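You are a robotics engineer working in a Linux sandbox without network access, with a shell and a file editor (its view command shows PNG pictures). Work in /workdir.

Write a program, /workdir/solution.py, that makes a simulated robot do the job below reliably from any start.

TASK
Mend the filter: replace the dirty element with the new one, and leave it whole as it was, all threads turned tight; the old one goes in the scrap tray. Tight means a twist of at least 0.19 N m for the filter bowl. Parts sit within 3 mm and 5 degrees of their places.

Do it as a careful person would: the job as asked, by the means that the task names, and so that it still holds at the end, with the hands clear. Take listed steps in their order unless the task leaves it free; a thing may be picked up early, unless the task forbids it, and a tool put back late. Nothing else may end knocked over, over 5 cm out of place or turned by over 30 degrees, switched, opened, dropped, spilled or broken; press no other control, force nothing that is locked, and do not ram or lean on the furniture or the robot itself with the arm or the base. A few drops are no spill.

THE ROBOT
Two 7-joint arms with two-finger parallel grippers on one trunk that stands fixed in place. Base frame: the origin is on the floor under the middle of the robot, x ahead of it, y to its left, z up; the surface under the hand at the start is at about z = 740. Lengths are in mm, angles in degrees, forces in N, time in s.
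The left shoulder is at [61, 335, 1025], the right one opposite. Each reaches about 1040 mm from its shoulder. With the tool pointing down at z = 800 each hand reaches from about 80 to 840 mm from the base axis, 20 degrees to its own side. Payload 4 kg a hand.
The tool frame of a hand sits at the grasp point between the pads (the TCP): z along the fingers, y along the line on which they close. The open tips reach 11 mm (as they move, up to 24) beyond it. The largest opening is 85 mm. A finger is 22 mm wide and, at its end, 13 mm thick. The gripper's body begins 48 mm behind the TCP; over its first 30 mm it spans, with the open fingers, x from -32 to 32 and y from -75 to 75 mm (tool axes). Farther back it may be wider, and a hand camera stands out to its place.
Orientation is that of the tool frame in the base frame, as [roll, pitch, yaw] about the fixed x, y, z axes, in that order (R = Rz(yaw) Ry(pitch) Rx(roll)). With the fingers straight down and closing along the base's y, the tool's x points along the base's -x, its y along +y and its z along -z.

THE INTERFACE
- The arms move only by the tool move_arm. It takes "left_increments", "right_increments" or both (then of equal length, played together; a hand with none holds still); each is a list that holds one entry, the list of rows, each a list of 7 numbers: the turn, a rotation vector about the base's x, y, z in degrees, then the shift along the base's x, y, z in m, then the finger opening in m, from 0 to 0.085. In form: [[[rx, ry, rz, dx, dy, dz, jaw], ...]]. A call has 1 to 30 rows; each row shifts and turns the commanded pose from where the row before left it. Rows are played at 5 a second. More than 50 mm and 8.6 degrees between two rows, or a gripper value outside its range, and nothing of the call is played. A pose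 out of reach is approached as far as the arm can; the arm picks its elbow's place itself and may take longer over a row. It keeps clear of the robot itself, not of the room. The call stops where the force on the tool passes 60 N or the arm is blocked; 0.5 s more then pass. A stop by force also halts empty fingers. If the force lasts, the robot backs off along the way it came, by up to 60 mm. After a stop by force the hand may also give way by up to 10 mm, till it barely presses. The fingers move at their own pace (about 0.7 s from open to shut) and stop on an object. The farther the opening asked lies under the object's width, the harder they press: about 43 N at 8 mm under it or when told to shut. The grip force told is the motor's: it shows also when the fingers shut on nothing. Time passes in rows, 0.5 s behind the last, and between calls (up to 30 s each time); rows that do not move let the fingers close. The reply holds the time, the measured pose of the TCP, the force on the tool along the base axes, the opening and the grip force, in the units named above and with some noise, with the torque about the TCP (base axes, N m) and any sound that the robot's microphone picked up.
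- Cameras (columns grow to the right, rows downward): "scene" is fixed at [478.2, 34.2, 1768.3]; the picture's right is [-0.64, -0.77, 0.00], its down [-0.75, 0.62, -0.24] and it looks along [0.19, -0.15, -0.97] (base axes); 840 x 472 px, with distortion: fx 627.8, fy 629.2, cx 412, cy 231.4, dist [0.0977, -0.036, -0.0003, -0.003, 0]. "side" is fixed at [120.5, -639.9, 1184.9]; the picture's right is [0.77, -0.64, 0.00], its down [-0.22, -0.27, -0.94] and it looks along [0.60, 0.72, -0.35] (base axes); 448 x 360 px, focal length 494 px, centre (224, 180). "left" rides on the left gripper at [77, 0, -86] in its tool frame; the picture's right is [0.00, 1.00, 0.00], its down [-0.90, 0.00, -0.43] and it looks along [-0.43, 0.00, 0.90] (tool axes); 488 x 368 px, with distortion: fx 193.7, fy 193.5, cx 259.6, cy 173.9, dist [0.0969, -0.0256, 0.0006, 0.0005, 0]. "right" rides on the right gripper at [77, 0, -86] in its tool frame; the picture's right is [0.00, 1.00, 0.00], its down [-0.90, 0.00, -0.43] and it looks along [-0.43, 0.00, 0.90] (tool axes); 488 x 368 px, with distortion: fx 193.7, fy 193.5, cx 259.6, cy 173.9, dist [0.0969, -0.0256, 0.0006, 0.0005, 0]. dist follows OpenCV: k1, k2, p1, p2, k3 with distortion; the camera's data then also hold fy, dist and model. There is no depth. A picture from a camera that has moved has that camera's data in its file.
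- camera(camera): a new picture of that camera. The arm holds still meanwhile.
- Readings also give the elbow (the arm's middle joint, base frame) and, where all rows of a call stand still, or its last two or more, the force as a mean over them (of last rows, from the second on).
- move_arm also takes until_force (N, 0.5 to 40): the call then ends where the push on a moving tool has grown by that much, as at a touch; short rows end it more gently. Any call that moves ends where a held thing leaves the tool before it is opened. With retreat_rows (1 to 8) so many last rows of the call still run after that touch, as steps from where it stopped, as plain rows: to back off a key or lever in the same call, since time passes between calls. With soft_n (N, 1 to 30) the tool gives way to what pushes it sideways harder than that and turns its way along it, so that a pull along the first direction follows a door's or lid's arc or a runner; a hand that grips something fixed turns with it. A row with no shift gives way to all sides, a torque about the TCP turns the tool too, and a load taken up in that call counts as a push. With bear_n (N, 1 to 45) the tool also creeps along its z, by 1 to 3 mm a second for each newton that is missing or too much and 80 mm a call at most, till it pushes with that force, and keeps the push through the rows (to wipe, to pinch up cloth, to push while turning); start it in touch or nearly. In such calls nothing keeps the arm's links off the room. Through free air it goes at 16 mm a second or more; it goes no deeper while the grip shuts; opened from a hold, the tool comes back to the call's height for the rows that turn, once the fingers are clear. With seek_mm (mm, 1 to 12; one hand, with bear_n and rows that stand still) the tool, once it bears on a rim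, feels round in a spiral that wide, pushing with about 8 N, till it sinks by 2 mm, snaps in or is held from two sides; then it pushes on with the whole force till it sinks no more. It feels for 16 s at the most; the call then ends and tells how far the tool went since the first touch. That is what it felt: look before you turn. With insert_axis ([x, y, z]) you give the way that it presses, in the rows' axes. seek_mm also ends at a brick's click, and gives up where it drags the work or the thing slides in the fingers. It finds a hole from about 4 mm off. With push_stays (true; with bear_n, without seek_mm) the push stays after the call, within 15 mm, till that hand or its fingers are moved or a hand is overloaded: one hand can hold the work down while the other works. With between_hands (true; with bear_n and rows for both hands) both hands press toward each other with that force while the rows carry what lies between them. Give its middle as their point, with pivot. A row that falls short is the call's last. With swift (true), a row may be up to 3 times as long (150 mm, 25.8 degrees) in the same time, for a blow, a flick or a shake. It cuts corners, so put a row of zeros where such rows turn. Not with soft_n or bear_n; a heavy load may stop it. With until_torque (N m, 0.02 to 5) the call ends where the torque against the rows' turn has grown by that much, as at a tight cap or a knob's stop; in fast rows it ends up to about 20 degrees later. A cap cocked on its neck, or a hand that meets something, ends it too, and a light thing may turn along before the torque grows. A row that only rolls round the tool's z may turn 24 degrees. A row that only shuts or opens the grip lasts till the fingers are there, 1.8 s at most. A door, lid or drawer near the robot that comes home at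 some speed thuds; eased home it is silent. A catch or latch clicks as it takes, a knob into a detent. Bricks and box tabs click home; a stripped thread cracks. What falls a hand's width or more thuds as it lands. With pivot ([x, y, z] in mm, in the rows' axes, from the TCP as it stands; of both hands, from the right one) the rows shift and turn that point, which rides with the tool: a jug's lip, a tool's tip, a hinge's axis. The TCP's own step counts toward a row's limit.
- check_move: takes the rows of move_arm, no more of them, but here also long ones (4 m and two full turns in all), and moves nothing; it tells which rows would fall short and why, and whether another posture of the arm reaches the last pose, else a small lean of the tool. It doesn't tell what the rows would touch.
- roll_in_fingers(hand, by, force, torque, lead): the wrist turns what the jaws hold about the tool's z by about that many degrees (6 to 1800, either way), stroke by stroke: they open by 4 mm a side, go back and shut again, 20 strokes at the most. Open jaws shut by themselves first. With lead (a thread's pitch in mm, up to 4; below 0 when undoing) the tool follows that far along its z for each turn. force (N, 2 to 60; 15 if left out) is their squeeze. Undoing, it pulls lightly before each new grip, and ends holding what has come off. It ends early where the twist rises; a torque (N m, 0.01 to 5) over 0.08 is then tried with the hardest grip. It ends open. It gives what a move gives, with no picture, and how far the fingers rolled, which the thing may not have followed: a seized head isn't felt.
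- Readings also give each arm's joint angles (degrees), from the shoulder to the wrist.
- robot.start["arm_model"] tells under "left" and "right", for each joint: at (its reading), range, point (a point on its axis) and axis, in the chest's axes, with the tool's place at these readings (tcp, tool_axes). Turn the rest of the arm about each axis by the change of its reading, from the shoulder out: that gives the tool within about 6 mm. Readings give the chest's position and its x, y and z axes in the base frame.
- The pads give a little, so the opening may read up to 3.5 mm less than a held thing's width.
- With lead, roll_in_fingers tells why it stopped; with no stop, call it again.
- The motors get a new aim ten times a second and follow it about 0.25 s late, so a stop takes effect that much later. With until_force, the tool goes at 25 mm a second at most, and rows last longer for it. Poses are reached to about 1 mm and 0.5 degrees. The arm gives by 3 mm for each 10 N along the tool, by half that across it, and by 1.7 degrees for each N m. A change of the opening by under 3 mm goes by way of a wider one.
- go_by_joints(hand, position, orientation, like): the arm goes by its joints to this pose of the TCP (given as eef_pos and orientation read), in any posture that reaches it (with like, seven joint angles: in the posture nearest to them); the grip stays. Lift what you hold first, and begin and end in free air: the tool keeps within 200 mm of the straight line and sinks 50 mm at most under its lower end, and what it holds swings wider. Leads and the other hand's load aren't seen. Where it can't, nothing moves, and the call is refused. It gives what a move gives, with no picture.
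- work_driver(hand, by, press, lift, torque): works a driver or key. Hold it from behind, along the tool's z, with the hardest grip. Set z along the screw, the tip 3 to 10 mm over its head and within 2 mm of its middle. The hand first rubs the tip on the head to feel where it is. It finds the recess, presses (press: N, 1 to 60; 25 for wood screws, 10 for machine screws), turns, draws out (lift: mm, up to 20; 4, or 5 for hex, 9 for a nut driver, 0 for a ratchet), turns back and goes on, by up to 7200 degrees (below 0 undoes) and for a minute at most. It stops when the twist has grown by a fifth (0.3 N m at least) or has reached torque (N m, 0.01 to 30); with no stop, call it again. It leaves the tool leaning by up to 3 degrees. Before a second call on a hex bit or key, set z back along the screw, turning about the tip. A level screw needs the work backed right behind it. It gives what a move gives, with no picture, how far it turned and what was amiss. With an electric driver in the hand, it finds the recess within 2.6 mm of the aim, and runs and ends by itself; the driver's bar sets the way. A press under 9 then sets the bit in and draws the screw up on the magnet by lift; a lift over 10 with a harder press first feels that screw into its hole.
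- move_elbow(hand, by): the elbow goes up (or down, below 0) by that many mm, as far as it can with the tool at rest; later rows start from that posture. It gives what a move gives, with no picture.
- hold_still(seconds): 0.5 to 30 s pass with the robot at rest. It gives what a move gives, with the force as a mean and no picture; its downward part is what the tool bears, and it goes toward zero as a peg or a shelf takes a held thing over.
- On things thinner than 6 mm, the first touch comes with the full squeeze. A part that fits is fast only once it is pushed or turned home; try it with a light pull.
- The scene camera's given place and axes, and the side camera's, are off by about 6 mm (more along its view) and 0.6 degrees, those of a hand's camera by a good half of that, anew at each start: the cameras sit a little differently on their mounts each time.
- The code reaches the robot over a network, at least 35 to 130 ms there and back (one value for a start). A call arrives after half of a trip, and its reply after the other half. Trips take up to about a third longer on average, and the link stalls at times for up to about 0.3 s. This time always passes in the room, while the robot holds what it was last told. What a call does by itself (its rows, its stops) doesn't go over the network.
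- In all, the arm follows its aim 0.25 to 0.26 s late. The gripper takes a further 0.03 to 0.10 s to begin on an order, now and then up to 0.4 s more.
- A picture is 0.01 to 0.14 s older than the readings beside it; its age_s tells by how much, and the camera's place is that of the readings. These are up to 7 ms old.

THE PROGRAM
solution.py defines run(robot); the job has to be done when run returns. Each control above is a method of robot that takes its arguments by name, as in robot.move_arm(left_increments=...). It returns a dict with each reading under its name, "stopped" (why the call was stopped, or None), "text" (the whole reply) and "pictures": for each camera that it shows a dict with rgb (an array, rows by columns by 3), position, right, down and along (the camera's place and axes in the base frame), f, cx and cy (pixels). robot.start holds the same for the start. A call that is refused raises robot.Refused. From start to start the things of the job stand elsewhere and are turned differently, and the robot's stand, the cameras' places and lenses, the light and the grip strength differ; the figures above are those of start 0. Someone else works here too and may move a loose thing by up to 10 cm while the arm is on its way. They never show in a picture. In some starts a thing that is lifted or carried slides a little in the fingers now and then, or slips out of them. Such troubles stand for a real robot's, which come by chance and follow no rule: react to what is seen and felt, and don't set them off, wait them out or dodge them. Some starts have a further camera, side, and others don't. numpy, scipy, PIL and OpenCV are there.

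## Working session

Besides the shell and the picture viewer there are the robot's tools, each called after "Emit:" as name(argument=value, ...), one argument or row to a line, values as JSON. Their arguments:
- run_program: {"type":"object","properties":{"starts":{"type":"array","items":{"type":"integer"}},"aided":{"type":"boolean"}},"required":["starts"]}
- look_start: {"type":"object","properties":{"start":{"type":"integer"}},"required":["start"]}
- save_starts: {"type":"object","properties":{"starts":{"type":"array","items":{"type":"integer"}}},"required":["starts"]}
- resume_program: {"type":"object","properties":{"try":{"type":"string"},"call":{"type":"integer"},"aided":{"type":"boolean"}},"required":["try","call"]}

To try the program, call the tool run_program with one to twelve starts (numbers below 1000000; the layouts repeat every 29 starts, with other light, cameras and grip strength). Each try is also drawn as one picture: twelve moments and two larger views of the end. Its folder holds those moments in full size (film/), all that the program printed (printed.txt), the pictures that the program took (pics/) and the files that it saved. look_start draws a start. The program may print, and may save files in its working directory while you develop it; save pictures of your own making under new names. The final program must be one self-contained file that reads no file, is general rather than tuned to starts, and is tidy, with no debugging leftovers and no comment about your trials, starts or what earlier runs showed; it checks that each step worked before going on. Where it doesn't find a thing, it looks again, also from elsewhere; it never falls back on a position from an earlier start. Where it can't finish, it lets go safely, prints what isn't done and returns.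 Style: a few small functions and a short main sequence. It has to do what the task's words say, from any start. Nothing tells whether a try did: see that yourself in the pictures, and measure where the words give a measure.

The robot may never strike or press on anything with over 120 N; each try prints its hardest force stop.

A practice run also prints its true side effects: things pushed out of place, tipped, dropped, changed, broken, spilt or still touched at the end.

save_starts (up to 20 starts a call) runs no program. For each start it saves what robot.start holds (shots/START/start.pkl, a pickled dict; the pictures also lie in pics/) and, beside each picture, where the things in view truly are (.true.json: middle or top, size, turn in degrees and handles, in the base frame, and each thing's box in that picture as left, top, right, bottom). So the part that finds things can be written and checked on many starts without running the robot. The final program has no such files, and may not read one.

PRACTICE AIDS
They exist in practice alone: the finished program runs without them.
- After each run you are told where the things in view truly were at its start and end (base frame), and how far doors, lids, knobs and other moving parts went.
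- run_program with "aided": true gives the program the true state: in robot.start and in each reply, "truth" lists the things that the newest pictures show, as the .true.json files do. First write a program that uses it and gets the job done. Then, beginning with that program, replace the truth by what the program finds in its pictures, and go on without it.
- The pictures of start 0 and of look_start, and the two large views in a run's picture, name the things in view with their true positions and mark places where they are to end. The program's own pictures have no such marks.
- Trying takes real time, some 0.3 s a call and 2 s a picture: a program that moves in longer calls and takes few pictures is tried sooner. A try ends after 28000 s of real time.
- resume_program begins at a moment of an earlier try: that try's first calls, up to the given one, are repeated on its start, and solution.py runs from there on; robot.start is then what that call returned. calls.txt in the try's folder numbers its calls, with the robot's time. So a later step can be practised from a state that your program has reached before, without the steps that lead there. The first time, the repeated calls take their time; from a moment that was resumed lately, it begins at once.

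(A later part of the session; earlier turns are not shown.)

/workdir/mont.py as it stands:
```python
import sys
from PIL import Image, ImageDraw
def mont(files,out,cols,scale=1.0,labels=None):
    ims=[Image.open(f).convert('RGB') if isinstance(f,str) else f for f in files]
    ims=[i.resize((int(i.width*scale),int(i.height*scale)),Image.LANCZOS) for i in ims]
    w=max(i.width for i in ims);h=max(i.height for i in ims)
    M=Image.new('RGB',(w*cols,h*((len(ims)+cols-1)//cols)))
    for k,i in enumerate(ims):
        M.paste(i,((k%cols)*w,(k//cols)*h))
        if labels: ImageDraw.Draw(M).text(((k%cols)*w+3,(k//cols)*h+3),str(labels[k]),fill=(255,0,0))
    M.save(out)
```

View /workdir/v/a.png

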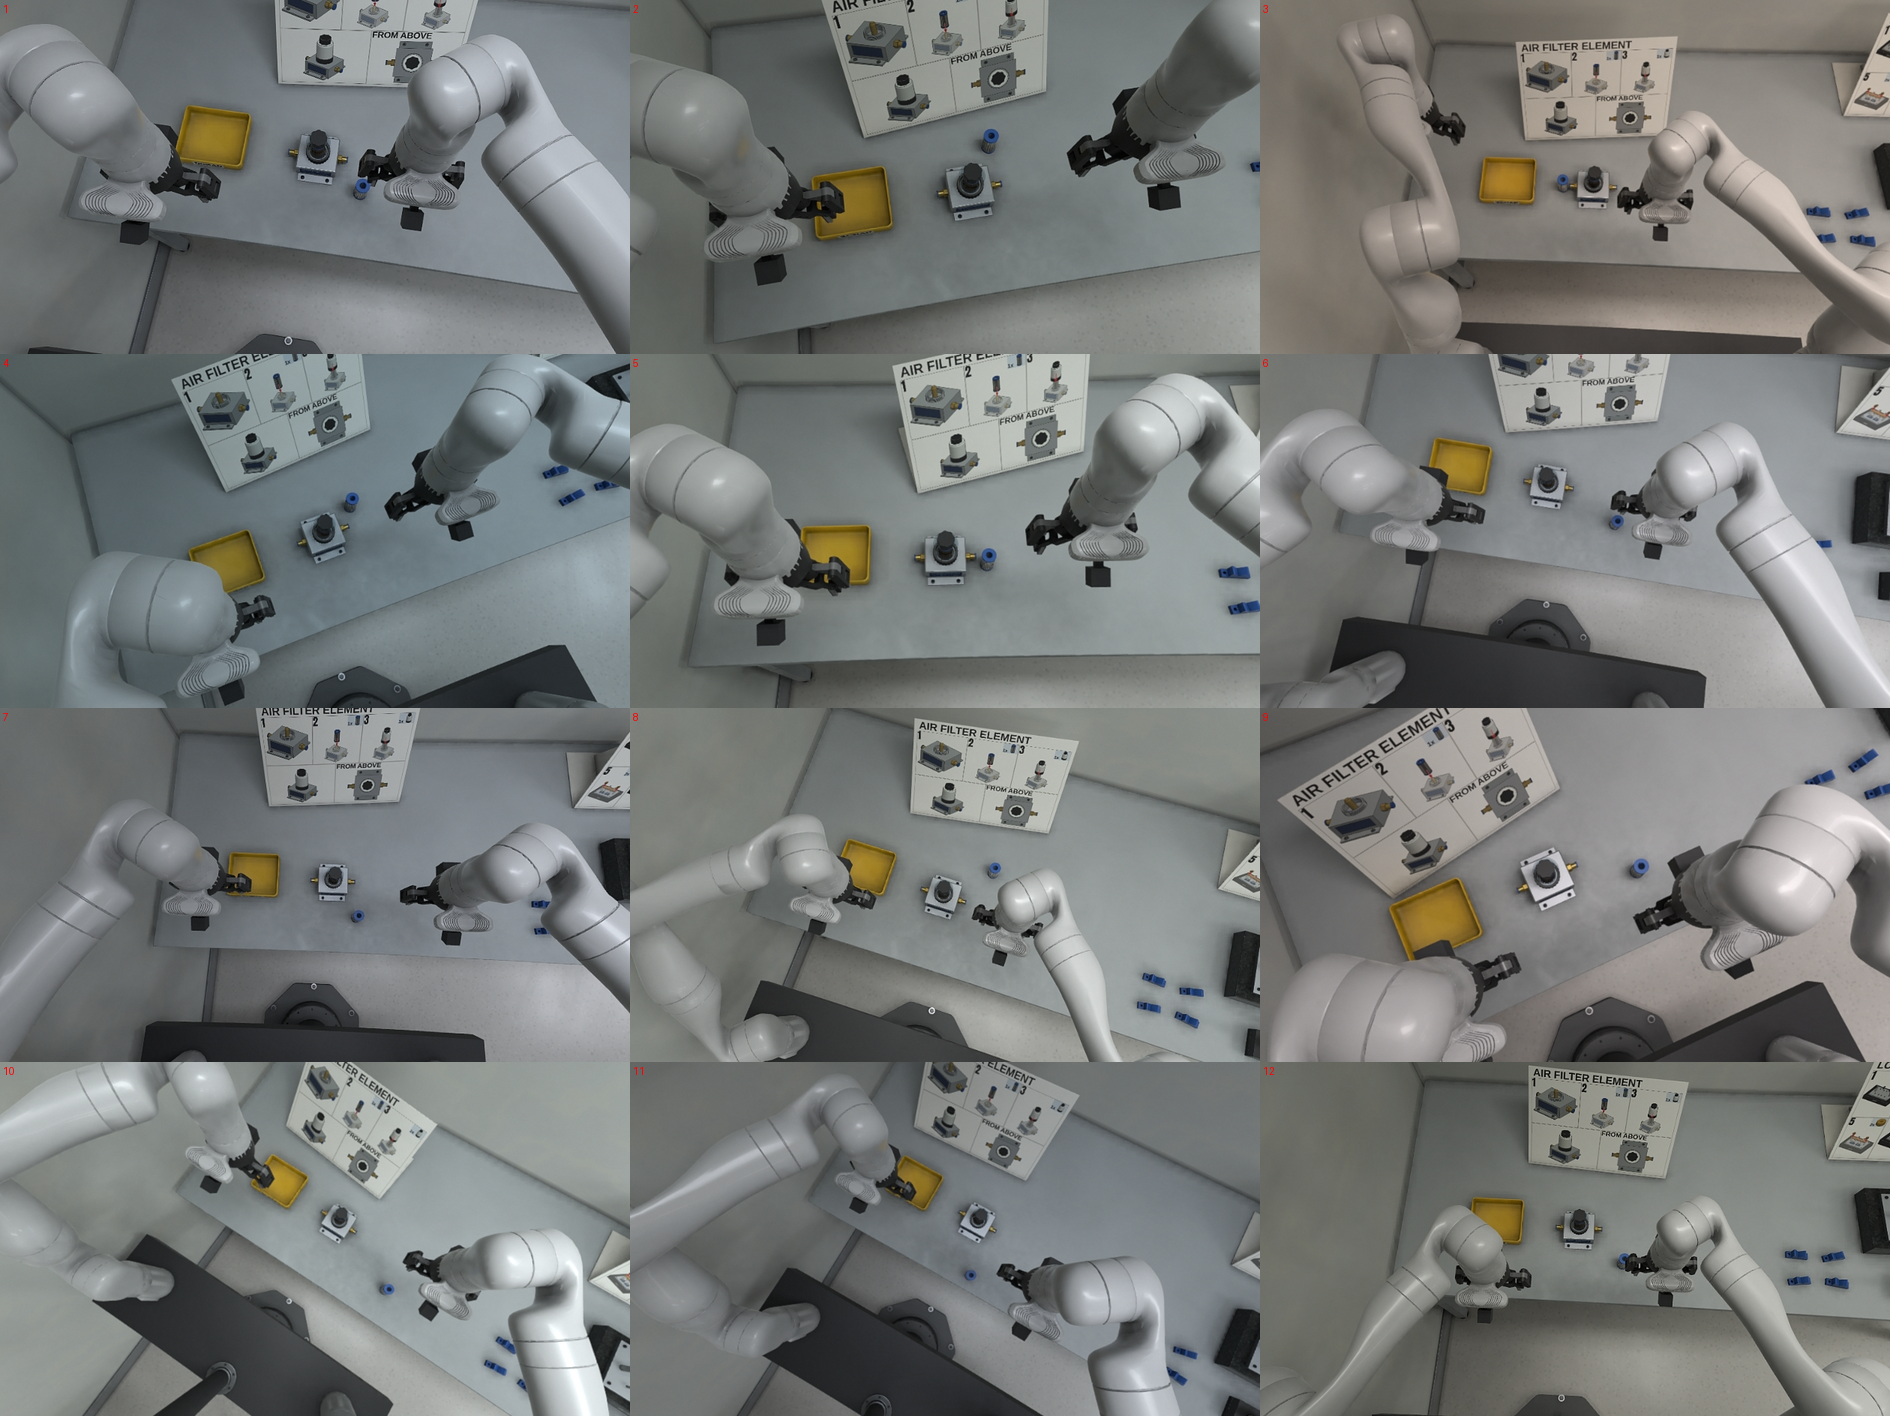

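View /workdir/v/b.png

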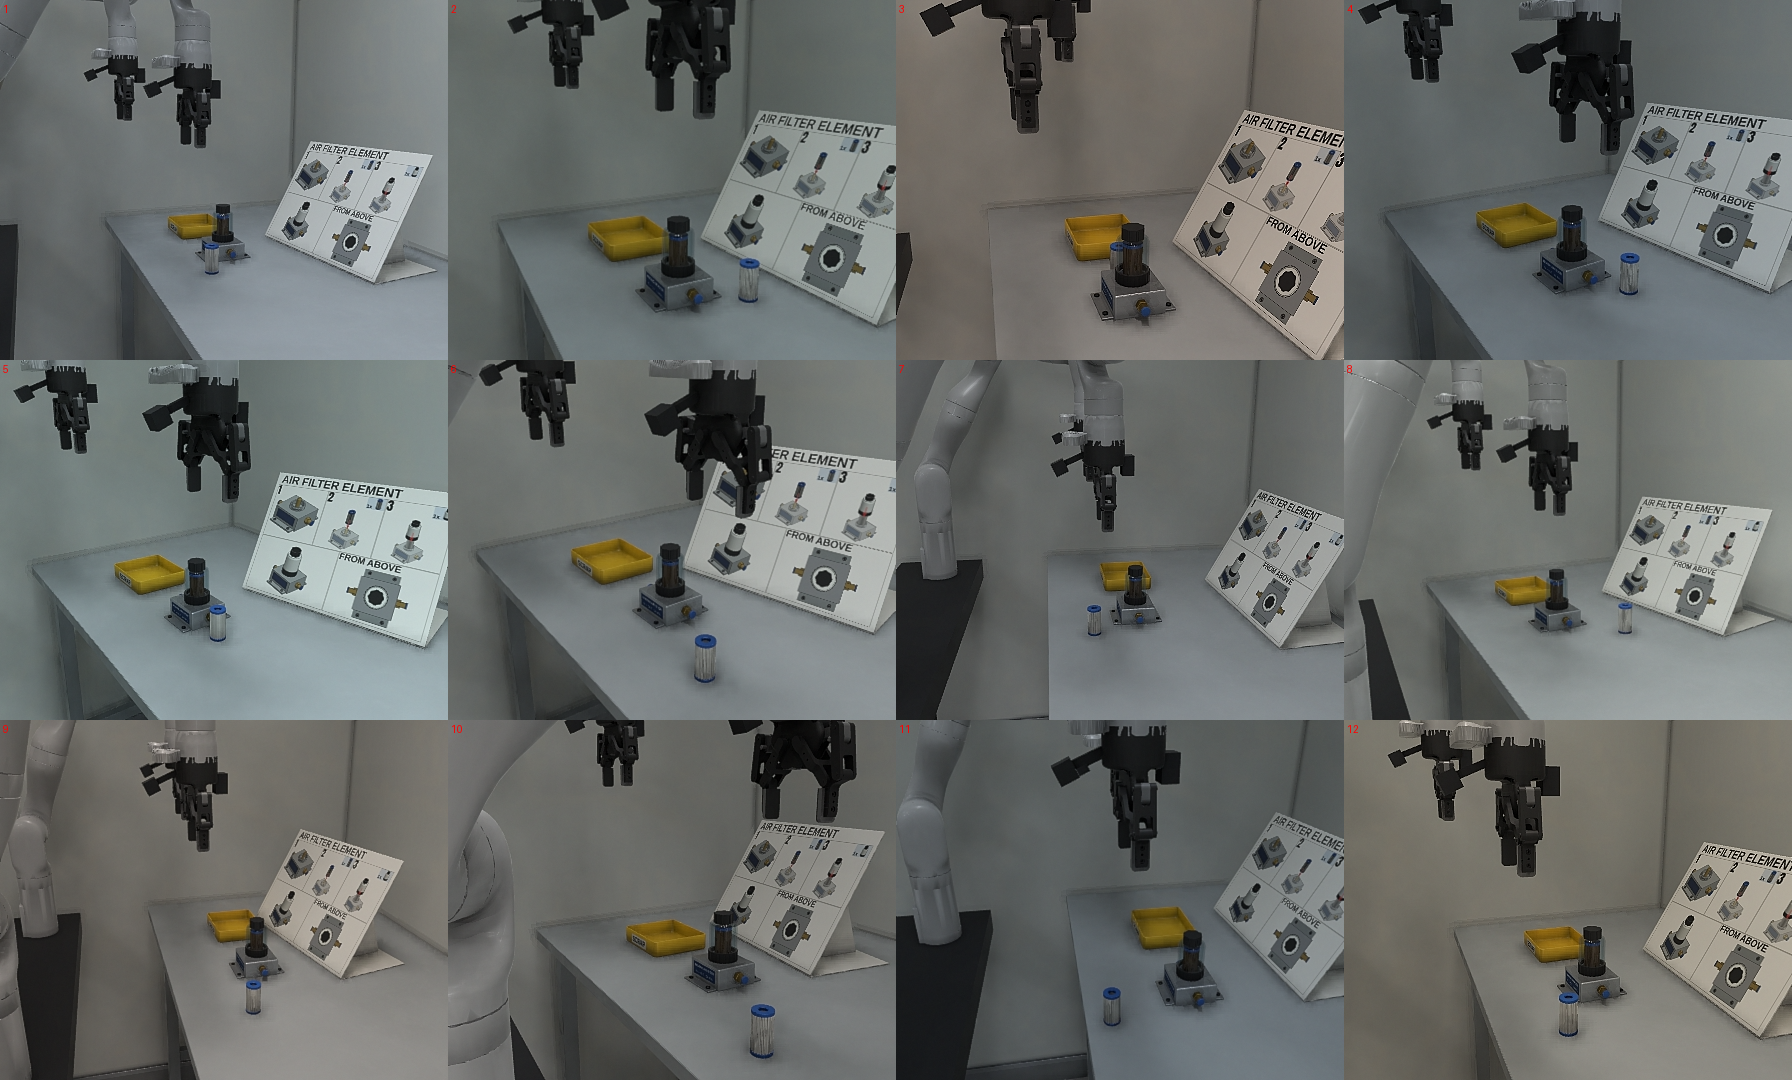

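View /workdir/v/c.png

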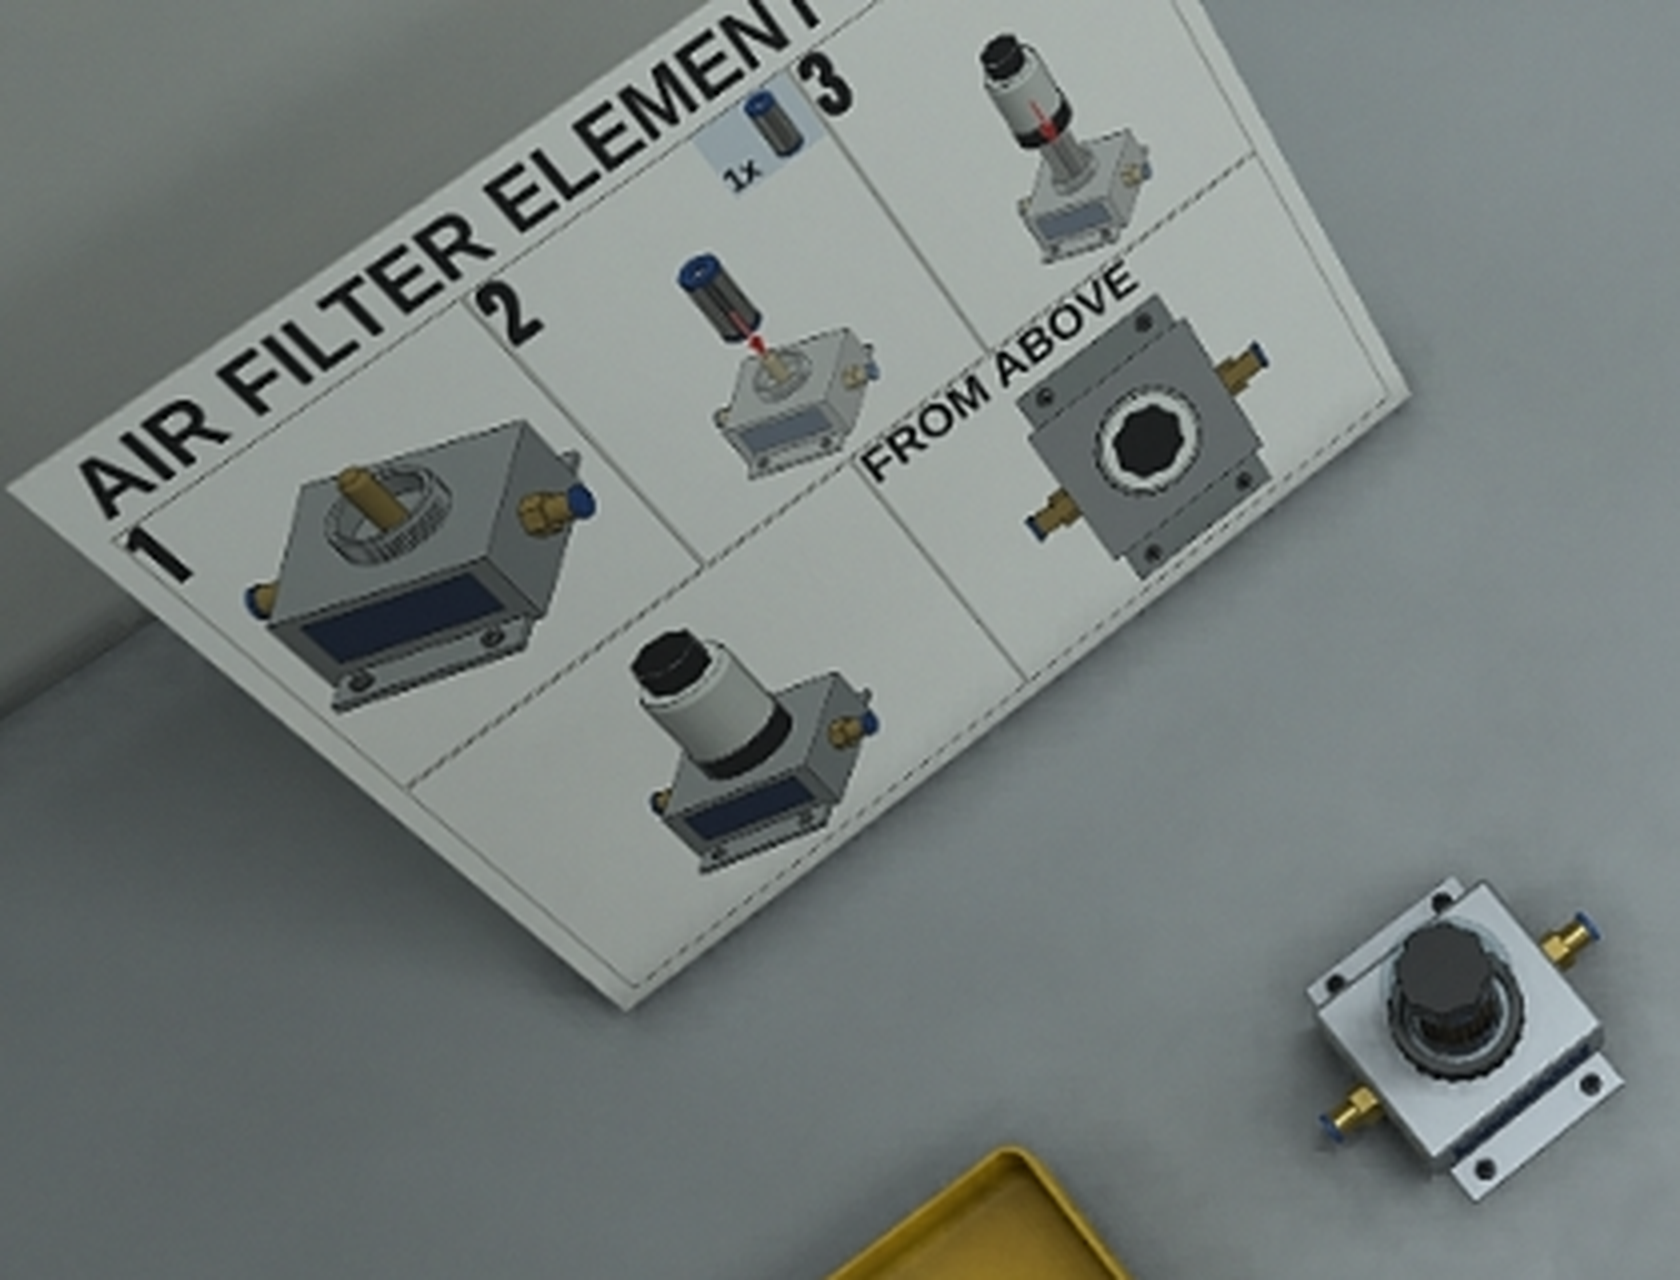

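```bash
cd /workdir; cat > lib.py <<'E'
import numpy as np, cv2, pickle
from scipy.spatial.transform import Rotation as Rot
def down(yaw=0.0, pitch=0.0):
    return Rot.from_euler('z', yaw, degrees=True)*Rot.from_euler('y', pitch, degrees=True)*Rot.from_euler('xyz',[180,0,180],degrees=True)
class Arm:
    def __init__(s, robot, side):
        s.robot=robot; s.side=side; s.r=robot.start; s.jaw=s.r[side+'_grip_width'] if s.r[side+'_grasp_force']<5 else 0
        s.jaw=min(s.jaw,85)
    def g(s,k): return np.array(s.r[s.side+'_'+k],float)
    @property
    def pos(s): return s.g('eef_pos')
    @property
    def rot(s): return Rot.from_euler('xyz', s.g('orientation'), degrees=True)
    def show(s,tag=''):
        r=s.r; h=s.side
        print(f"{tag:10s} t={r['clock']} p={r[h+'_eef_pos']} o={r[h+'_orientation']} F={r[h+'_contact_force']} M={r[h+'_moment']} w={r[h+'_grip_width']} g={r[h+'_grasp_force']} j7={r[h+'_joint angles'][6]} stop={r['stopped']}")
    def rows(s, rows, tag='', **kw):
        s.r=s.robot.move_arm(**{s.side+'_increments':[rows]}, **kw); s.show(tag); return s.r
    def by(s, d=(0,0,0), rv=(0,0,0), jaw=None, step=40., rstep=8., n=None, tail=0, tag='by', **kw):
        if jaw is not None: s.jaw=jaw
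        d=np.array(d,float); rv=np.array(rv,float)
        n=n or max(1,int(np.ceil(max(np.linalg.norm(d)/step, np.linalg.norm(rv)/rstep))))
        rows=[[*(rv/n),*(d/n/1000),s.jaw/1000]]*n+[[0]*6+[s.jaw/1000]]*tail
        rows=[[float(x) for x in r] for r in rows]
        for i in range(0,len(rows),30): s.rows(rows[i:i+30],tag,**kw)
        return s.r
    def to(s,p,R=None,**kw):
        rv=(R*s.rot.inv()).as_rotvec(degrees=True) if R is not None else (0,0,0)
        return s.by(np.array(p)-s.pos, rv, **kw)
    def call(s,name,**kw):
        s.r=getattr(s.robot,name)(**kw); s.show(name); 
        print('   ', [l for l in s.r['text'].split('\n') if not l.startswith(('left_','right_','chest','clock'))], [k for k in s.r if not k.startswith(('left_','right_','chest','clock'))])
        return s.r
def truth(r):
    return {t['name']:t for t in r['truth'] if 'centre' in t}
N=[0]
def snap(robot,cam,tag):
    r=robot.camera(camera=cam); N[0]+=1
    pickle.dump(r,open(f'snap_{N[0]:02d}_{tag}.pkl','wb'))
    return r
E
cat > mk.sh <<'E'
#!/bin/bash
cat lib.py $1 > solution.py
E
chmod +x mk.sh
cat > e1.py <<'E'
def run(robot):
    print(robot.start['truth'])
    T=truth(robot.start)
    c=np.array(T['filter bowl']['centre'])
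    R=Arm(robot,'right'); L=Arm(robot,'left')
    L.to([400,330,1050],down())
    print(L.r['text'], L.r.keys(), L.r['pictures'].keys())
    R.to([c[0],c[1],1000],down())
    snap(robot,'right','high')
    R.to([c[0],c[1],900],down())
    snap(robot,'right','low')
    R.to([c[0]-70,c[1],860],down())
    snap(robot,'right','front')
    R.to([c[0]-70,c[1],900],down())
    R.to([c[0],c[1],900],down())
    R.to([c[0],c[1],862],down(),jaw=60,step=10)
    snap(robot,'right','around')
    R.by(jaw=0,tail=3)
    snap(robot,'right','grip')
    snap(robot,'side','grip')
    R.call('hold_still',seconds=1)
    for i in range(8):
        R.by(rv=(0,0,4),n=1,tail=2)
    R.call('roll_in_fingers',hand='right',by=-360,force=30,lead=-2.0)
    print(R.r['text'])
    snap(robot,'right','rolled')
    r=snap(robot,'side','rolled')
    print(r['truth'])
E
./mk.sh e1.py
```

```text
(no output)
```

Emit:
run_program(
  starts=[4],
  aided=true,
)

```text
start 4: the program ran to its end; ended at 60 s after 26 calls; force stops 0; side effects: none; picture: runs/003_start4/film.png
truly, at the start (base frame, mm): new element middle [637.0, -134.0, 771.0], turned -27.0 degrees; filter bowl middle [585.0, -40.0, 824.0], turned -90.0 degrees; dirty element middle [585.0, -40.0, 811.0], turned -90.0 degrees; scrap tray top [595.0, 200.0, 744.0], turned -90.0 degrees; scrap tray middle [595.0, 200.0, 757.0], turned -90.0 degrees; leaflet middle [897.0, -49.0, 873.0], turned -84.0 degrees
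truly, at the end (base frame, mm): new element middle [637.0, -134.0, 771.0], turned -27.0 degrees; filter bowl middle [585.0, -40.0, 826.0], turned -58.0 degrees; dirty element middle [585.0, -40.0, 811.0], turned -90.0 degrees; scrap tray top [595.0, 200.0, 744.0], turned -90.0 degrees; scrap tray middle [595.0, 200.0, 757.0], turned -90.0 degrees; leaflet middle [897.0, -49.0, 873.0], turned -84.0 degrees
-1.8, -2.2, 0.2] M=[-0.02, 0.02, -0.2] w=52.6 g=26.7 j7=144.7 stop=None
by         t=18.9 p=[584.9, -40.0, 861.6] o=[-179.8, 0.2, -160.0] F=[-2.4, -3.3, 2.4] M=[-0.04, 0.06, -0.17] w=52.6 g=26.7 j7=148.7 stop=None
by         t=20.2 p=[584.9, -40.1, 861.7] o=[-179.8, 0.3, -156.3] F=[-1.8, -2.4, 2.9] M=[-0.01, 0.04, -0.1] w=52.6 g=26.3 j7=152.0 stop=None
by         t=21.4 p=[584.9, -40.1, 861.7] o=[-179.8, 0.3, -151.9] F=[-2.2, -4.0, 3.8] M=[-0.05, 0.09, -0.08] w=52.6 g=26.6 j7=156.0 stop=None
by         t=22.6 p=[584.9, -40.2, 861.7] o=[-179.8, 0.6, -147.8] F=[-1.2, -2.1, 3.7] M=[0.0, 0.01, -0.06] w=52.6 g=27.2 j7=159.5 stop=None
roll_in_fingers t=59.5 p=[584.7, -40.2, 864.5] o=[179.8, 0.4, -147.5] F=[0.0, -0.3, -0.5] M=[0.01, 0.0, 0.04] w=65.8 g=0.1 j7=160.6 stop=None
    ['fingers rolled: -360.0', 'strokes: 3'] ['stopped', 'text', 'fingers rolled', 'strokes', 'truth', 'pictures']
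clock: 59.5
left_eef_pos: [401.1, 330.0, 1051.0]
left_orientation: [-180.0, 0.0, 180.0]
left_contact_force: [0.4, 0.3, -0.9]
left_mean force: [0.07, -0.01, -0.05]
left_moment: [0.01, -0.04, 0.01]
left_grip_width: 85.3
left_grasp_force: 0.0
left_joint angles: [-31.0, 7.3, -34.7, 99.3, 4.3, 74.8, 175.4]
left_elbow: [98.2, 361.0, 1444.9]
right_eef_pos: [584.7, -40.2, 864.5]
right_orientation: [179.8, 0.4, -147.5]
right_contact_force: [0.0, -0.3, -0.5]
right_mean force: [0.05, 0.13, -0.12]
right_moment: [0.01, 0.0, 0.04]
right_grip_width: 65.8
right_grasp_force: 0.1
right_joint angles: [9.1, 55.8, -45.3, 65.9, 38.0, 71.9, 160.6]
right_elbow: [403.7, -283.1, 1262.5]
chest position: [0.1, -0.2, 1024.8]
chest axes: [[1.0, 0.0, 0.0], [0.0, 1.0, 0.0], [0.0, 0.0, 1.0]]
fingers rolled: -360.0
strokes: 3
[{'name': 'new element', 'centre': [637.0, -134.0, 771.0], 'size': [31.0, 31.0, 62.0], 'yaw': -27.0, 'tilt': 0, 'foot_top_z': [740.0, 802.0]}, {'name': 'filter bowl', 'centre': [585.0, -40.0, 826.0], 'size': [54.0, 54.0, 87.0], 'yaw': -58.0, 'tilt': 0, 'foot_top_z': [782.0, 869.0]}, {'name': 'dirty element', 'centre': [585.0, -40.0, 811.0], 'size': [31.0, 31.0, 62.0], 'yaw': -90.0, 'tilt': 0, 'foot_top_z': [780.0, 842.0]}, {'name': 'scrap tray', 'top': [595.0, 200.0, 744.0], 'size': [132.0, 112.0], 'yaw': -90.0}, {'name': 'scrap tray', 'centre': [595.0, 200.0, 757.0], 'size': [150.0, 130.0, 35.0], 'yaw': -90.0, 'tilt': 0, 'foot_top_z': [740.0, 775.0]}, {'name': 'leaflet', 'centre': [897.0, -49.0, 873.0], 'size': [420.0, 193.0, 265.0], 'yaw': -84.0, 'tilt': 0, 'foot_top_z': [740.0, 1005.0]}]
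```

```bash
cd /workdir; ls runs/003_start4 runs/003_start4/pics; cat runs/003_start4/calls.txt | cut -c1-150 | head -40; grep -E "^(by|hold|roll)|dict_keys" runs/003_start4/printed.txt | cut -c1-900
```

```text
runs/003_start4:
calls.txt
film
film.png
pics
printed.txt
snap_01_high.pkl
snap_02_low.pkl
snap_03_front.pkl
snap_04_around.pkl
snap_05_grip.pkl
snap_06_grip.pkl
snap_07_rolled.pkl
snap_08_rolled.pkl
solution.py

runs/003_start4/pics:
000_left.json
000_left.png
000_right.json
000_right.png
000_scene.json
000_scene.png
000_side.json
000_side.png
003_right.json
003_right.png
005_right.json
005_right.png
008_right.json
008_right.png
012_right.json
012_right.png
015_right.json
015_right.png
016_side.json
016_side.png
030_right.json
030_right.png
031_side.json
031_side.png
1 1.6 s move_arm
2 3.2 s move_arm
3 3.3 s camera
4 4.6 s move_arm
5 4.7 s camera
6 5.7 s move_arm
7 5.8 s camera
8 6.7 s move_arm
9 7.7 s move_arm
10 9.1 s move_arm
11 9.2 s camera
12 11.0 s move_arm
13 11.1 s camera
14 11.3 s camera
15 12.9 s hold_still
16 14.1 s move_arm
17 15.3 s move_arm
18 16.5 s move_arm
19 17.7 s move_arm
20 18.9 s move_arm
21 20.2 s move_arm
22 21.4 s move_arm
23 22.6 s move_arm
24 59.5 s roll_in_fingers
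25 59.6 s camera
26 59.8 s camera
by         t=1.6 p=[400.9, 330.1, 1050.7] o=[-179.9, 0.0, 180.0] F=[-1.0, -0.6, 0.4] M=[0.0, -0.06, 0.01] w=85.3 g=0.1 j7=175.5 stop=None
chest axes: [[1.0, 0.0, 0.0], [0.0, 1.0, 0.0], [0.0, 0.0, 1.0]] dict_keys(['stopped', 'text', 'clock', 'left_eef_pos', 'left_orientation', 'left_contact_force', 'left_moment', 'left_grip_width', 'left_grasp_force', 'left_joint angles', 'left_elbow', 'right_eef_pos', 'right_orientation', 'right_contact_force', 'right_moment', 'right_grip_width', 'right_grasp_force', 'right_joint angles', 'right_elbow', "left joints allow a turn about the tool's z of", 'chest position', 'chest axes', 'truth', 'pictures']) dict_keys([])
by         t=3.2 p=[585.2, -39.6, 999.0] o=[-179.8, -0.1, 179.9] F=[0.8, -0.2, -0.2] M=[0.0, -0.03, 0.02] w=85.2 g=0.0 j7=135.6 stop=None
by         t=4.6 p=[583.2, -40.3, 901.7] o=[-180.0, 0.1, -180.0] F=[0.2, -0.5, 0.2] M=[0.01, -0.01, -0.01] w=85.2 g=0.2 j7=131.9 stop=None
by         t=5.7 p=[515.5, -42.6, 861.0] o=[-180.0, 0.3, 179.9] F=[-0.1, 0.7, 0.6] M=[0.05, 0.05, 0.0] w=85.2 g=0.2 j7=123.3 stop=None
by         t=6.7 p=[515.2, -38.6, 900.2] o=[179.8, -0.5, 180.0] F=[-0.7, -0.2, -0.6] M=[0.03, -0.04, -0.02] w=85.2 g=0.0 j7=125.3 stop=None
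by         t=7.7 p=[585.9, -39.2, 899.7] o=[179.9, -0.2, -179.9] F=[0.1, -0.3, 0.4] M=[-0.01, 0.03, -0.01] w=85.2 g=0.1 j7=132.4 stop=None
by         t=9.1 p=[584.7, -39.4, 860.7] o=[-179.8, 0.3, -179.9] F=[-0.2, 0.2, 0.3] M=[-0.02, 0.01, 0.0] w=60.0 g=0.0 j7=130.6 stop=None
by         t=11.0 p=[584.9, -40.0, 861.5] o=[-179.8, 0.4, -179.9] F=[-0.5, -0.6, 0.1] M=[0.04, 0.02, 0.02] w=52.6 g=26.5 j7=130.6 stop=None
hold_still t=12.9 p=[584.9, -40.0, 861.5] o=[-179.8, 0.4, -179.9] F=[0.2, 0.4, -0.2] M=[-0.01, -0.03, 0.0] w=52.6 g=25.8 j7=130.6 stop=None
by         t=14.1 p=[584.9, -40.0, 861.6] o=[-179.8, 0.4, -176.7] F=[-0.2, 0.8, 0.7] M=[-0.01, 0.02, -0.33] w=52.6 g=27.1 j7=133.5 stop=None
by         t=15.3 p=[584.9, -40.0, 861.6] o=[-179.8, 0.3, -172.3] F=[-1.8, -2.8, -0.2] M=[0.04, -0.04, -0.3] w=52.6 g=26.8 j7=137.5 stop=None
by         t=16.5 p=[584.9, -40.0, 861.6] o=[-179.8, 0.2, -168.5] F=[-2.2, -2.3, 1.5] M=[0.06, 0.03, -0.25] w=52.6 g=26.7 j7=140.9 stop=None
by         t=17.7 p=[584.9, -40.0, 861.6] o=[-179.8, 0.3, -164.4] F=[-1.8, -2.2, 0.2] M=[-0.02, 0.02, -0.2] w=52.6 g=26.7 j7=144.7 stop=None
by         t=18.9 p=[584.9, -40.0, 861.6] o=[-179.8, 0.2, -160.0] F=[-2.4, -3.3, 2.4] M=[-0.04, 0.06, -0.17] w=52.6 g=26.7 j7=148.7 stop=None
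by         t=20.2 p=[584.9, -40.1, 861.7] o=[-179.8, 0.3, -156.3] F=[-1.8, -2.4, 2.9] M=[-0.01, 0.04, -0.1] w=52.6 g=26.3 j7=152.0 stop=None
by         t=21.4 p=[584.9, -40.1, 861.7] o=[-179.8, 0.3, -151.9] F=[-2.2, -4.0, 3.8] M=[-0.05, 0.09, -0.08] w=52.6 g=26.6 j7=156.0 stop=None
by         t=22.6 p=[584.9, -40.2, 861.7] o=[-179.8, 0.6, -147.8] F=[-1.2, -2.1, 3.7] M=[0.0, 0.01, -0.06] w=52.6 g=27.2 j7=159.5 stop=None
roll_in_fingers t=59.5 p=[584.7, -40.2, 864.5] o=[179.8, 0.4, -147.5] F=[0.0, -0.3, -0.5] M=[0.01, 0.0, 0.04] w=65.8 g=0.1 j7=160.6 stop=None
```

```bash
cd /workdir; python3 -c "
from mont import *
p='runs/003_start4/pics/'
mont([p+n+'.png' for n in ['003_right','005_right','008_right','012_right','015_right','016_side']],'v/a.png',3,1.35)
"; grep "left joints allow" runs/003_start4/printed.txt | head -2 | cut -c1-200
```

```text
left joints allow a turn about the tool's z of: [0.0, -350.0]
chest axes: [[1.0, 0.0, 0.0], [0.0, 1.0, 0.0], [0.0, 0.0, 1.0]] dict_keys(['stopped', 'text', 'clock', 'left_eef_pos', 'left_orientation', 'left_contact_force', 'left_moment', 'left_grip_width', 'left
```

View /workdir/v/a.png

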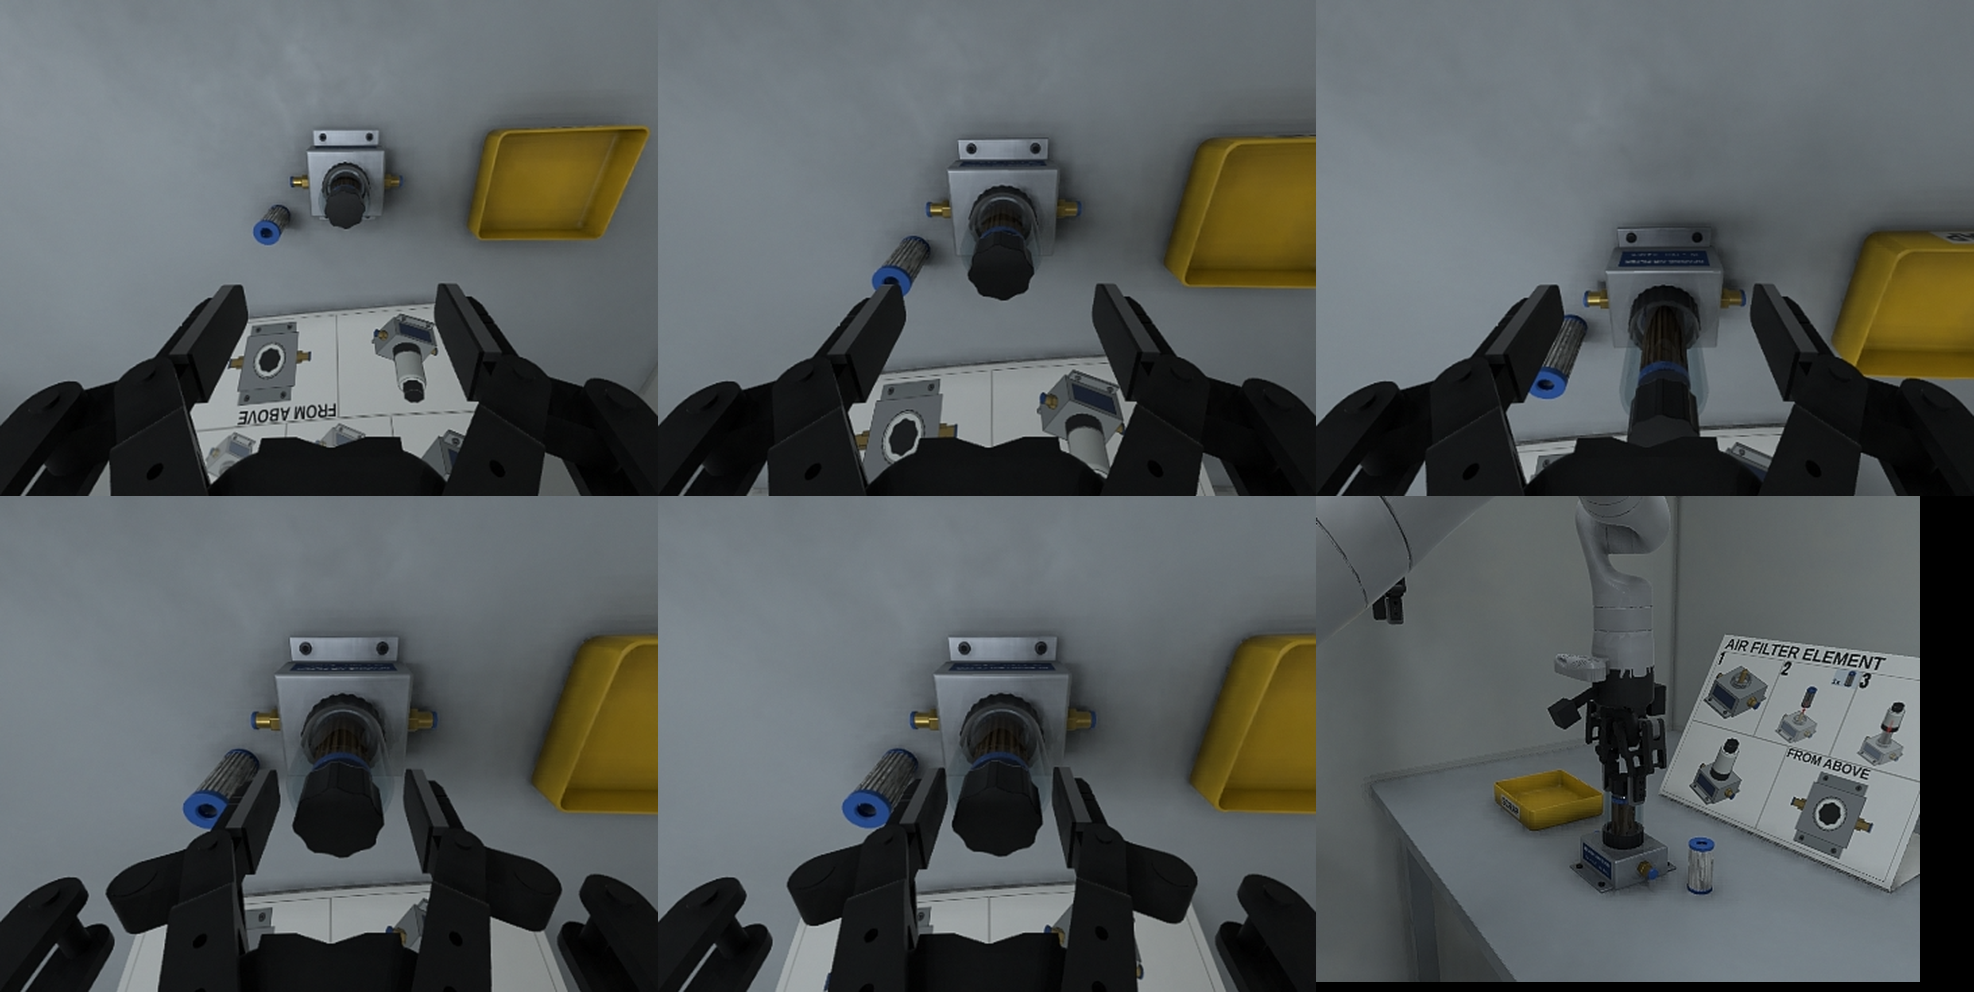

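```bash
cd /workdir; cat > e2.py <<'E'
def tr(robot,cam='scene'):
    r=robot.camera(camera=cam); T=truth(r)
    print('   TRUTH',{k:(v['centre'],v['yaw'],v['tilt']) for k,v in T.items() if k[0] in 'nfd'}); return T
def run(robot):
    T=truth(robot.start)
    c=np.array(T['filter bowl']['centre']); n=np.array(T['new element']['centre']); t=np.array(T['scrap tray']['centre'])
    R=Arm(robot,'right'); L=Arm(robot,'left')
    L.to([450,300,1000],down(-20))
    R.to([c[0],c[1],920],down(-90))
    R.to([c[0],c[1],920],down(-90),tail=2)
    snap(robot,'right','y-90')
    R.to([c[0],c[1],832],down(-90),jaw=70,step=15,tail=2)
    R.by(jaw=0,tail=3)
    R.call('hold_still',seconds=1)
    snap(robot,'right','grip'); snap(robot,'side','grip')
    for i in range(4):
        R.call('roll_in_fingers',hand='right',by=-360,force=30,lead=-2.0)
        tr(robot,'side')
        if R.r['right_grasp_force']>5: break
    R.call('hold_still',seconds=1)
    snap(robot,'right','off'); snap(robot,'side','off')
E
./mk.sh e2.py
```

```text
(no output)
```

Emit:
run_program(
  starts=[4],
  aided=true,
)

```text
start 4: the program ran to its end; ended at 143 s after 18 calls; force stops 0; side effects: af bowl is still touched; picture: runs/004_start4/film.png
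truly, at the start (base frame, mm): new element middle [637.0, -134.0, 771.0], turned -27.0 degrees; filter bowl middle [585.0, -40.0, 824.0], turned -90.0 degrees; dirty element middle [585.0, -40.0, 811.0], turned -90.0 degrees; scrap tray top [595.0, 200.0, 744.0], turned -90.0 degrees; scrap tray middle [595.0, 200.0, 757.0], turned -90.0 degrees; leaflet middle [897.0, -49.0, 873.0], turned -84.0 degrees
truly, at the end (base frame, mm): new element middle [637.0, -134.0, 771.0], turned -27.0 degrees; filter bowl middle [585.0, -40.0, 835.0], turned -90.0 degrees; dirty element middle [585.0, -40.0, 811.0], turned -90.0 degrees; scrap tray top [595.0, 200.0, 744.0], turned -90.0 degrees; scrap tray middle [595.0, 200.0, 757.0], turned -90.0 degrees; leaflet middle [897.0, -49.0, 873.0], turned -84.0 degrees
by         t=1.7 p=[451.8, 299.8, 1000.9] o=[-180.0, 0.1, 160.1] F=[0.0, -2.2, 0.4] M=[0.14, 0.04, 0.0] w=85.3 g=0.1 j7=175.7 stop=None
by         t=4.7 p=[584.9, -39.4, 919.1] o=[179.9, 0.3, 89.8] F=[0.5, -0.6, 0.3] M=[-0.02, -0.01, -0.03] w=85.2 g=0.1 j7=51.3 stop=None
by         t=5.9 p=[584.9, -40.5, 920.6] o=[-179.9, -0.4, 89.9] F=[0.7, 0.8, 0.1] M=[-0.01, 0.01, -0.03] w=85.2 g=0.0 j7=51.9 stop=None
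by         t=8.2 p=[584.1, -40.6, 829.9] o=[-180.0, 0.0, 90.4] F=[-0.3, -0.3, 0.3] M=[0.0, 0.02, -0.04] w=70.3 g=0.0 j7=50.4 stop=None
by         t=10.1 p=[584.7, -40.7, 830.6] o=[179.8, 0.3, 90.4] F=[2.6, -0.4, 0.1] M=[-0.07, 0.01, 0.0] w=52.3 g=26.7 j7=50.2 stop=None
hold_still t=11.7 p=[584.7, -40.7, 830.6] o=[179.8, 0.3, 90.4] F=[3.4, -0.1, -0.2] M=[-0.07, 0.03, 0.02] w=52.3 g=26.7 j7=50.3 stop=None
    [] ['stopped', 'text', 'truth', 'pictures']
roll_in_fingers t=59.8 p=[584.8, -39.7, 832.7] o=[179.5, 0.5, 89.6] F=[0.0, 0.3, -0.8] M=[-0.01, 0.02, -0.02] w=65.9 g=0.0 j7=49.9 stop=None
    ['fingers rolled: -360.0', 'strokes: 5'] ['stopped', 'text', 'fingers rolled', 'strokes', 'truth', 'pictures']
   TRUTH {'new element': ([637.0, -134.0, 771.0], -27.0, 0), 'filter bowl': ([585.0, -40.0, 826.0], -90.0, 0), 'dirty element': ([585.0, -40.0, 811.0], -90.0, 0)}
roll_in_fingers t=101.8 p=[584.9, -39.2, 836.1] o=[179.5, 0.3, 90.1] F=[-0.8, 0.7, -0.2] M=[0.0, 0.01, 0.01] w=65.9 g=0.0 j7=50.9 stop=None
    ['fingers rolled: -360.0', 'strokes: 4'] ['stopped', 'text', 'fingers rolled', 'strokes', 'truth', 'pictures']
   TRUTH {'new element': ([637.0, -134.0, 771.0], -27.0, 0), 'filter bowl': ([585.0, -40.0, 828.0], -90.0, 0), 'dirty element': ([585.0, -40.0, 811.0], -90.0, 0)}
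roll_in_fingers t=141.4 p=[584.8, -39.0, 844.6] o=[179.5, 0.2, 90.0] F=[-0.3, -0.5, -1.0] M=[-0.02, 0.0, 0.03] w=52.3 g=26.6 j7=51.0 stop=it has come off its thread and is still held
    ['fingers rolled: -360.0', 'strokes: 4', 'stopped: it has come off its thread and is still held'] ['stopped', 'text', 'fingers rolled', 'strokes', 'truth', 'pictures']
   TRUTH {'new element': ([637.0, -134.0, 771.0], -27.0, 0), 'filter bowl': ([585.0, -40.0, 835.0], -90.0, 0), 'dirty element': ([585.0, -40.0, 811.0], -90.0, 0)}
hold_still t=143.1 p=[584.8, -39.0, 844.5] o=[179.5, 0.2, 90.0] F=[0.5, -1.7, -0.9] M=[0.02, 0.01, -0.02] w=52.3 g=26.4 j7=51.0 stop=None
    [] ['stopped', 'text', 'truth', 'pictures']
```

```bash
cd /workdir; cat runs/004_start4/calls.txt | tail -5; cat > e3.py <<'E'
def tr(robot,cam='scene'):
    r=robot.camera(camera=cam); T=truth(r)
    print('   TRUTH',{k:(v['centre'],v['yaw'],v['tilt']) for k,v in T.items() if k[0] in 'nfd'}); return T
def run(robot):
    c=np.array([585,-40,824.])
    R=Arm(robot,'right'); L=Arm(robot,'left')
    R.by([0,0,75],step=10)
    R.by(tail=3)
    R.by([-100,-200,0],step=30)
    R.by(tail=3)
    snap(robot,'right','bowl_air')
    R.by([0,0,-105],step=15)
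    R.by(tail=3)
    R.by([0,0,-30],step=3,until_force=4)
    R.by(tail=3)
    R.by(jaw=85,tail=2)
    R.by([0,0,100],step=25)
    R.by(tail=3)
    snap(robot,'right','bowl_table')
    tr(robot)
    R.by([0,-100,50])
    L.to([c[0],c[1],900],down(-30,-15))
    L.by(tail=3)
    L.by(tail=3)
    snap(robot,'left','dirty')
    L.to([c[0],c[1],828],down(-30,-15),jaw=55,step=15,tail=2)
    L.by(tail=3)
    snap(robot,'left','dirty_around')
    L.by(jaw=0,tail=3)
    snap(robot,'left','dirty_grip')
    for i in range(8):
        L.by([0,0,3],tail=2)
    L.by([0,0,30],step=10,tail=2)
    snap(robot,'left','dirty_up')
    snap(robot,'side','dirty_up')
    tr(robot)
    L.to([595,200,880],down(-20,-15))
    L.by([0,0,-70],step=20)
    L.by([0,0,-30],step=3,until_force=4)
    L.by(jaw=55,tail=2)
    L.by([0,0,100],step=25)
    snap(robot,'left','tray')
    tr(robot)
    L.to([c[0],c[1],860],down(-30,-15),jaw=85)
    L.by(tail=3)
    snap(robot,'left','spigot')
    snap(robot,'side','spigot')
    L.to([450,300,1000],down(-30))
E
./mk.sh e3.py
```

```text
14 141.4 s roll_in_fingers
15 141.5 s camera
16 143.1 s hold_still
17 143.2 s camera
18 143.3 s camera
```

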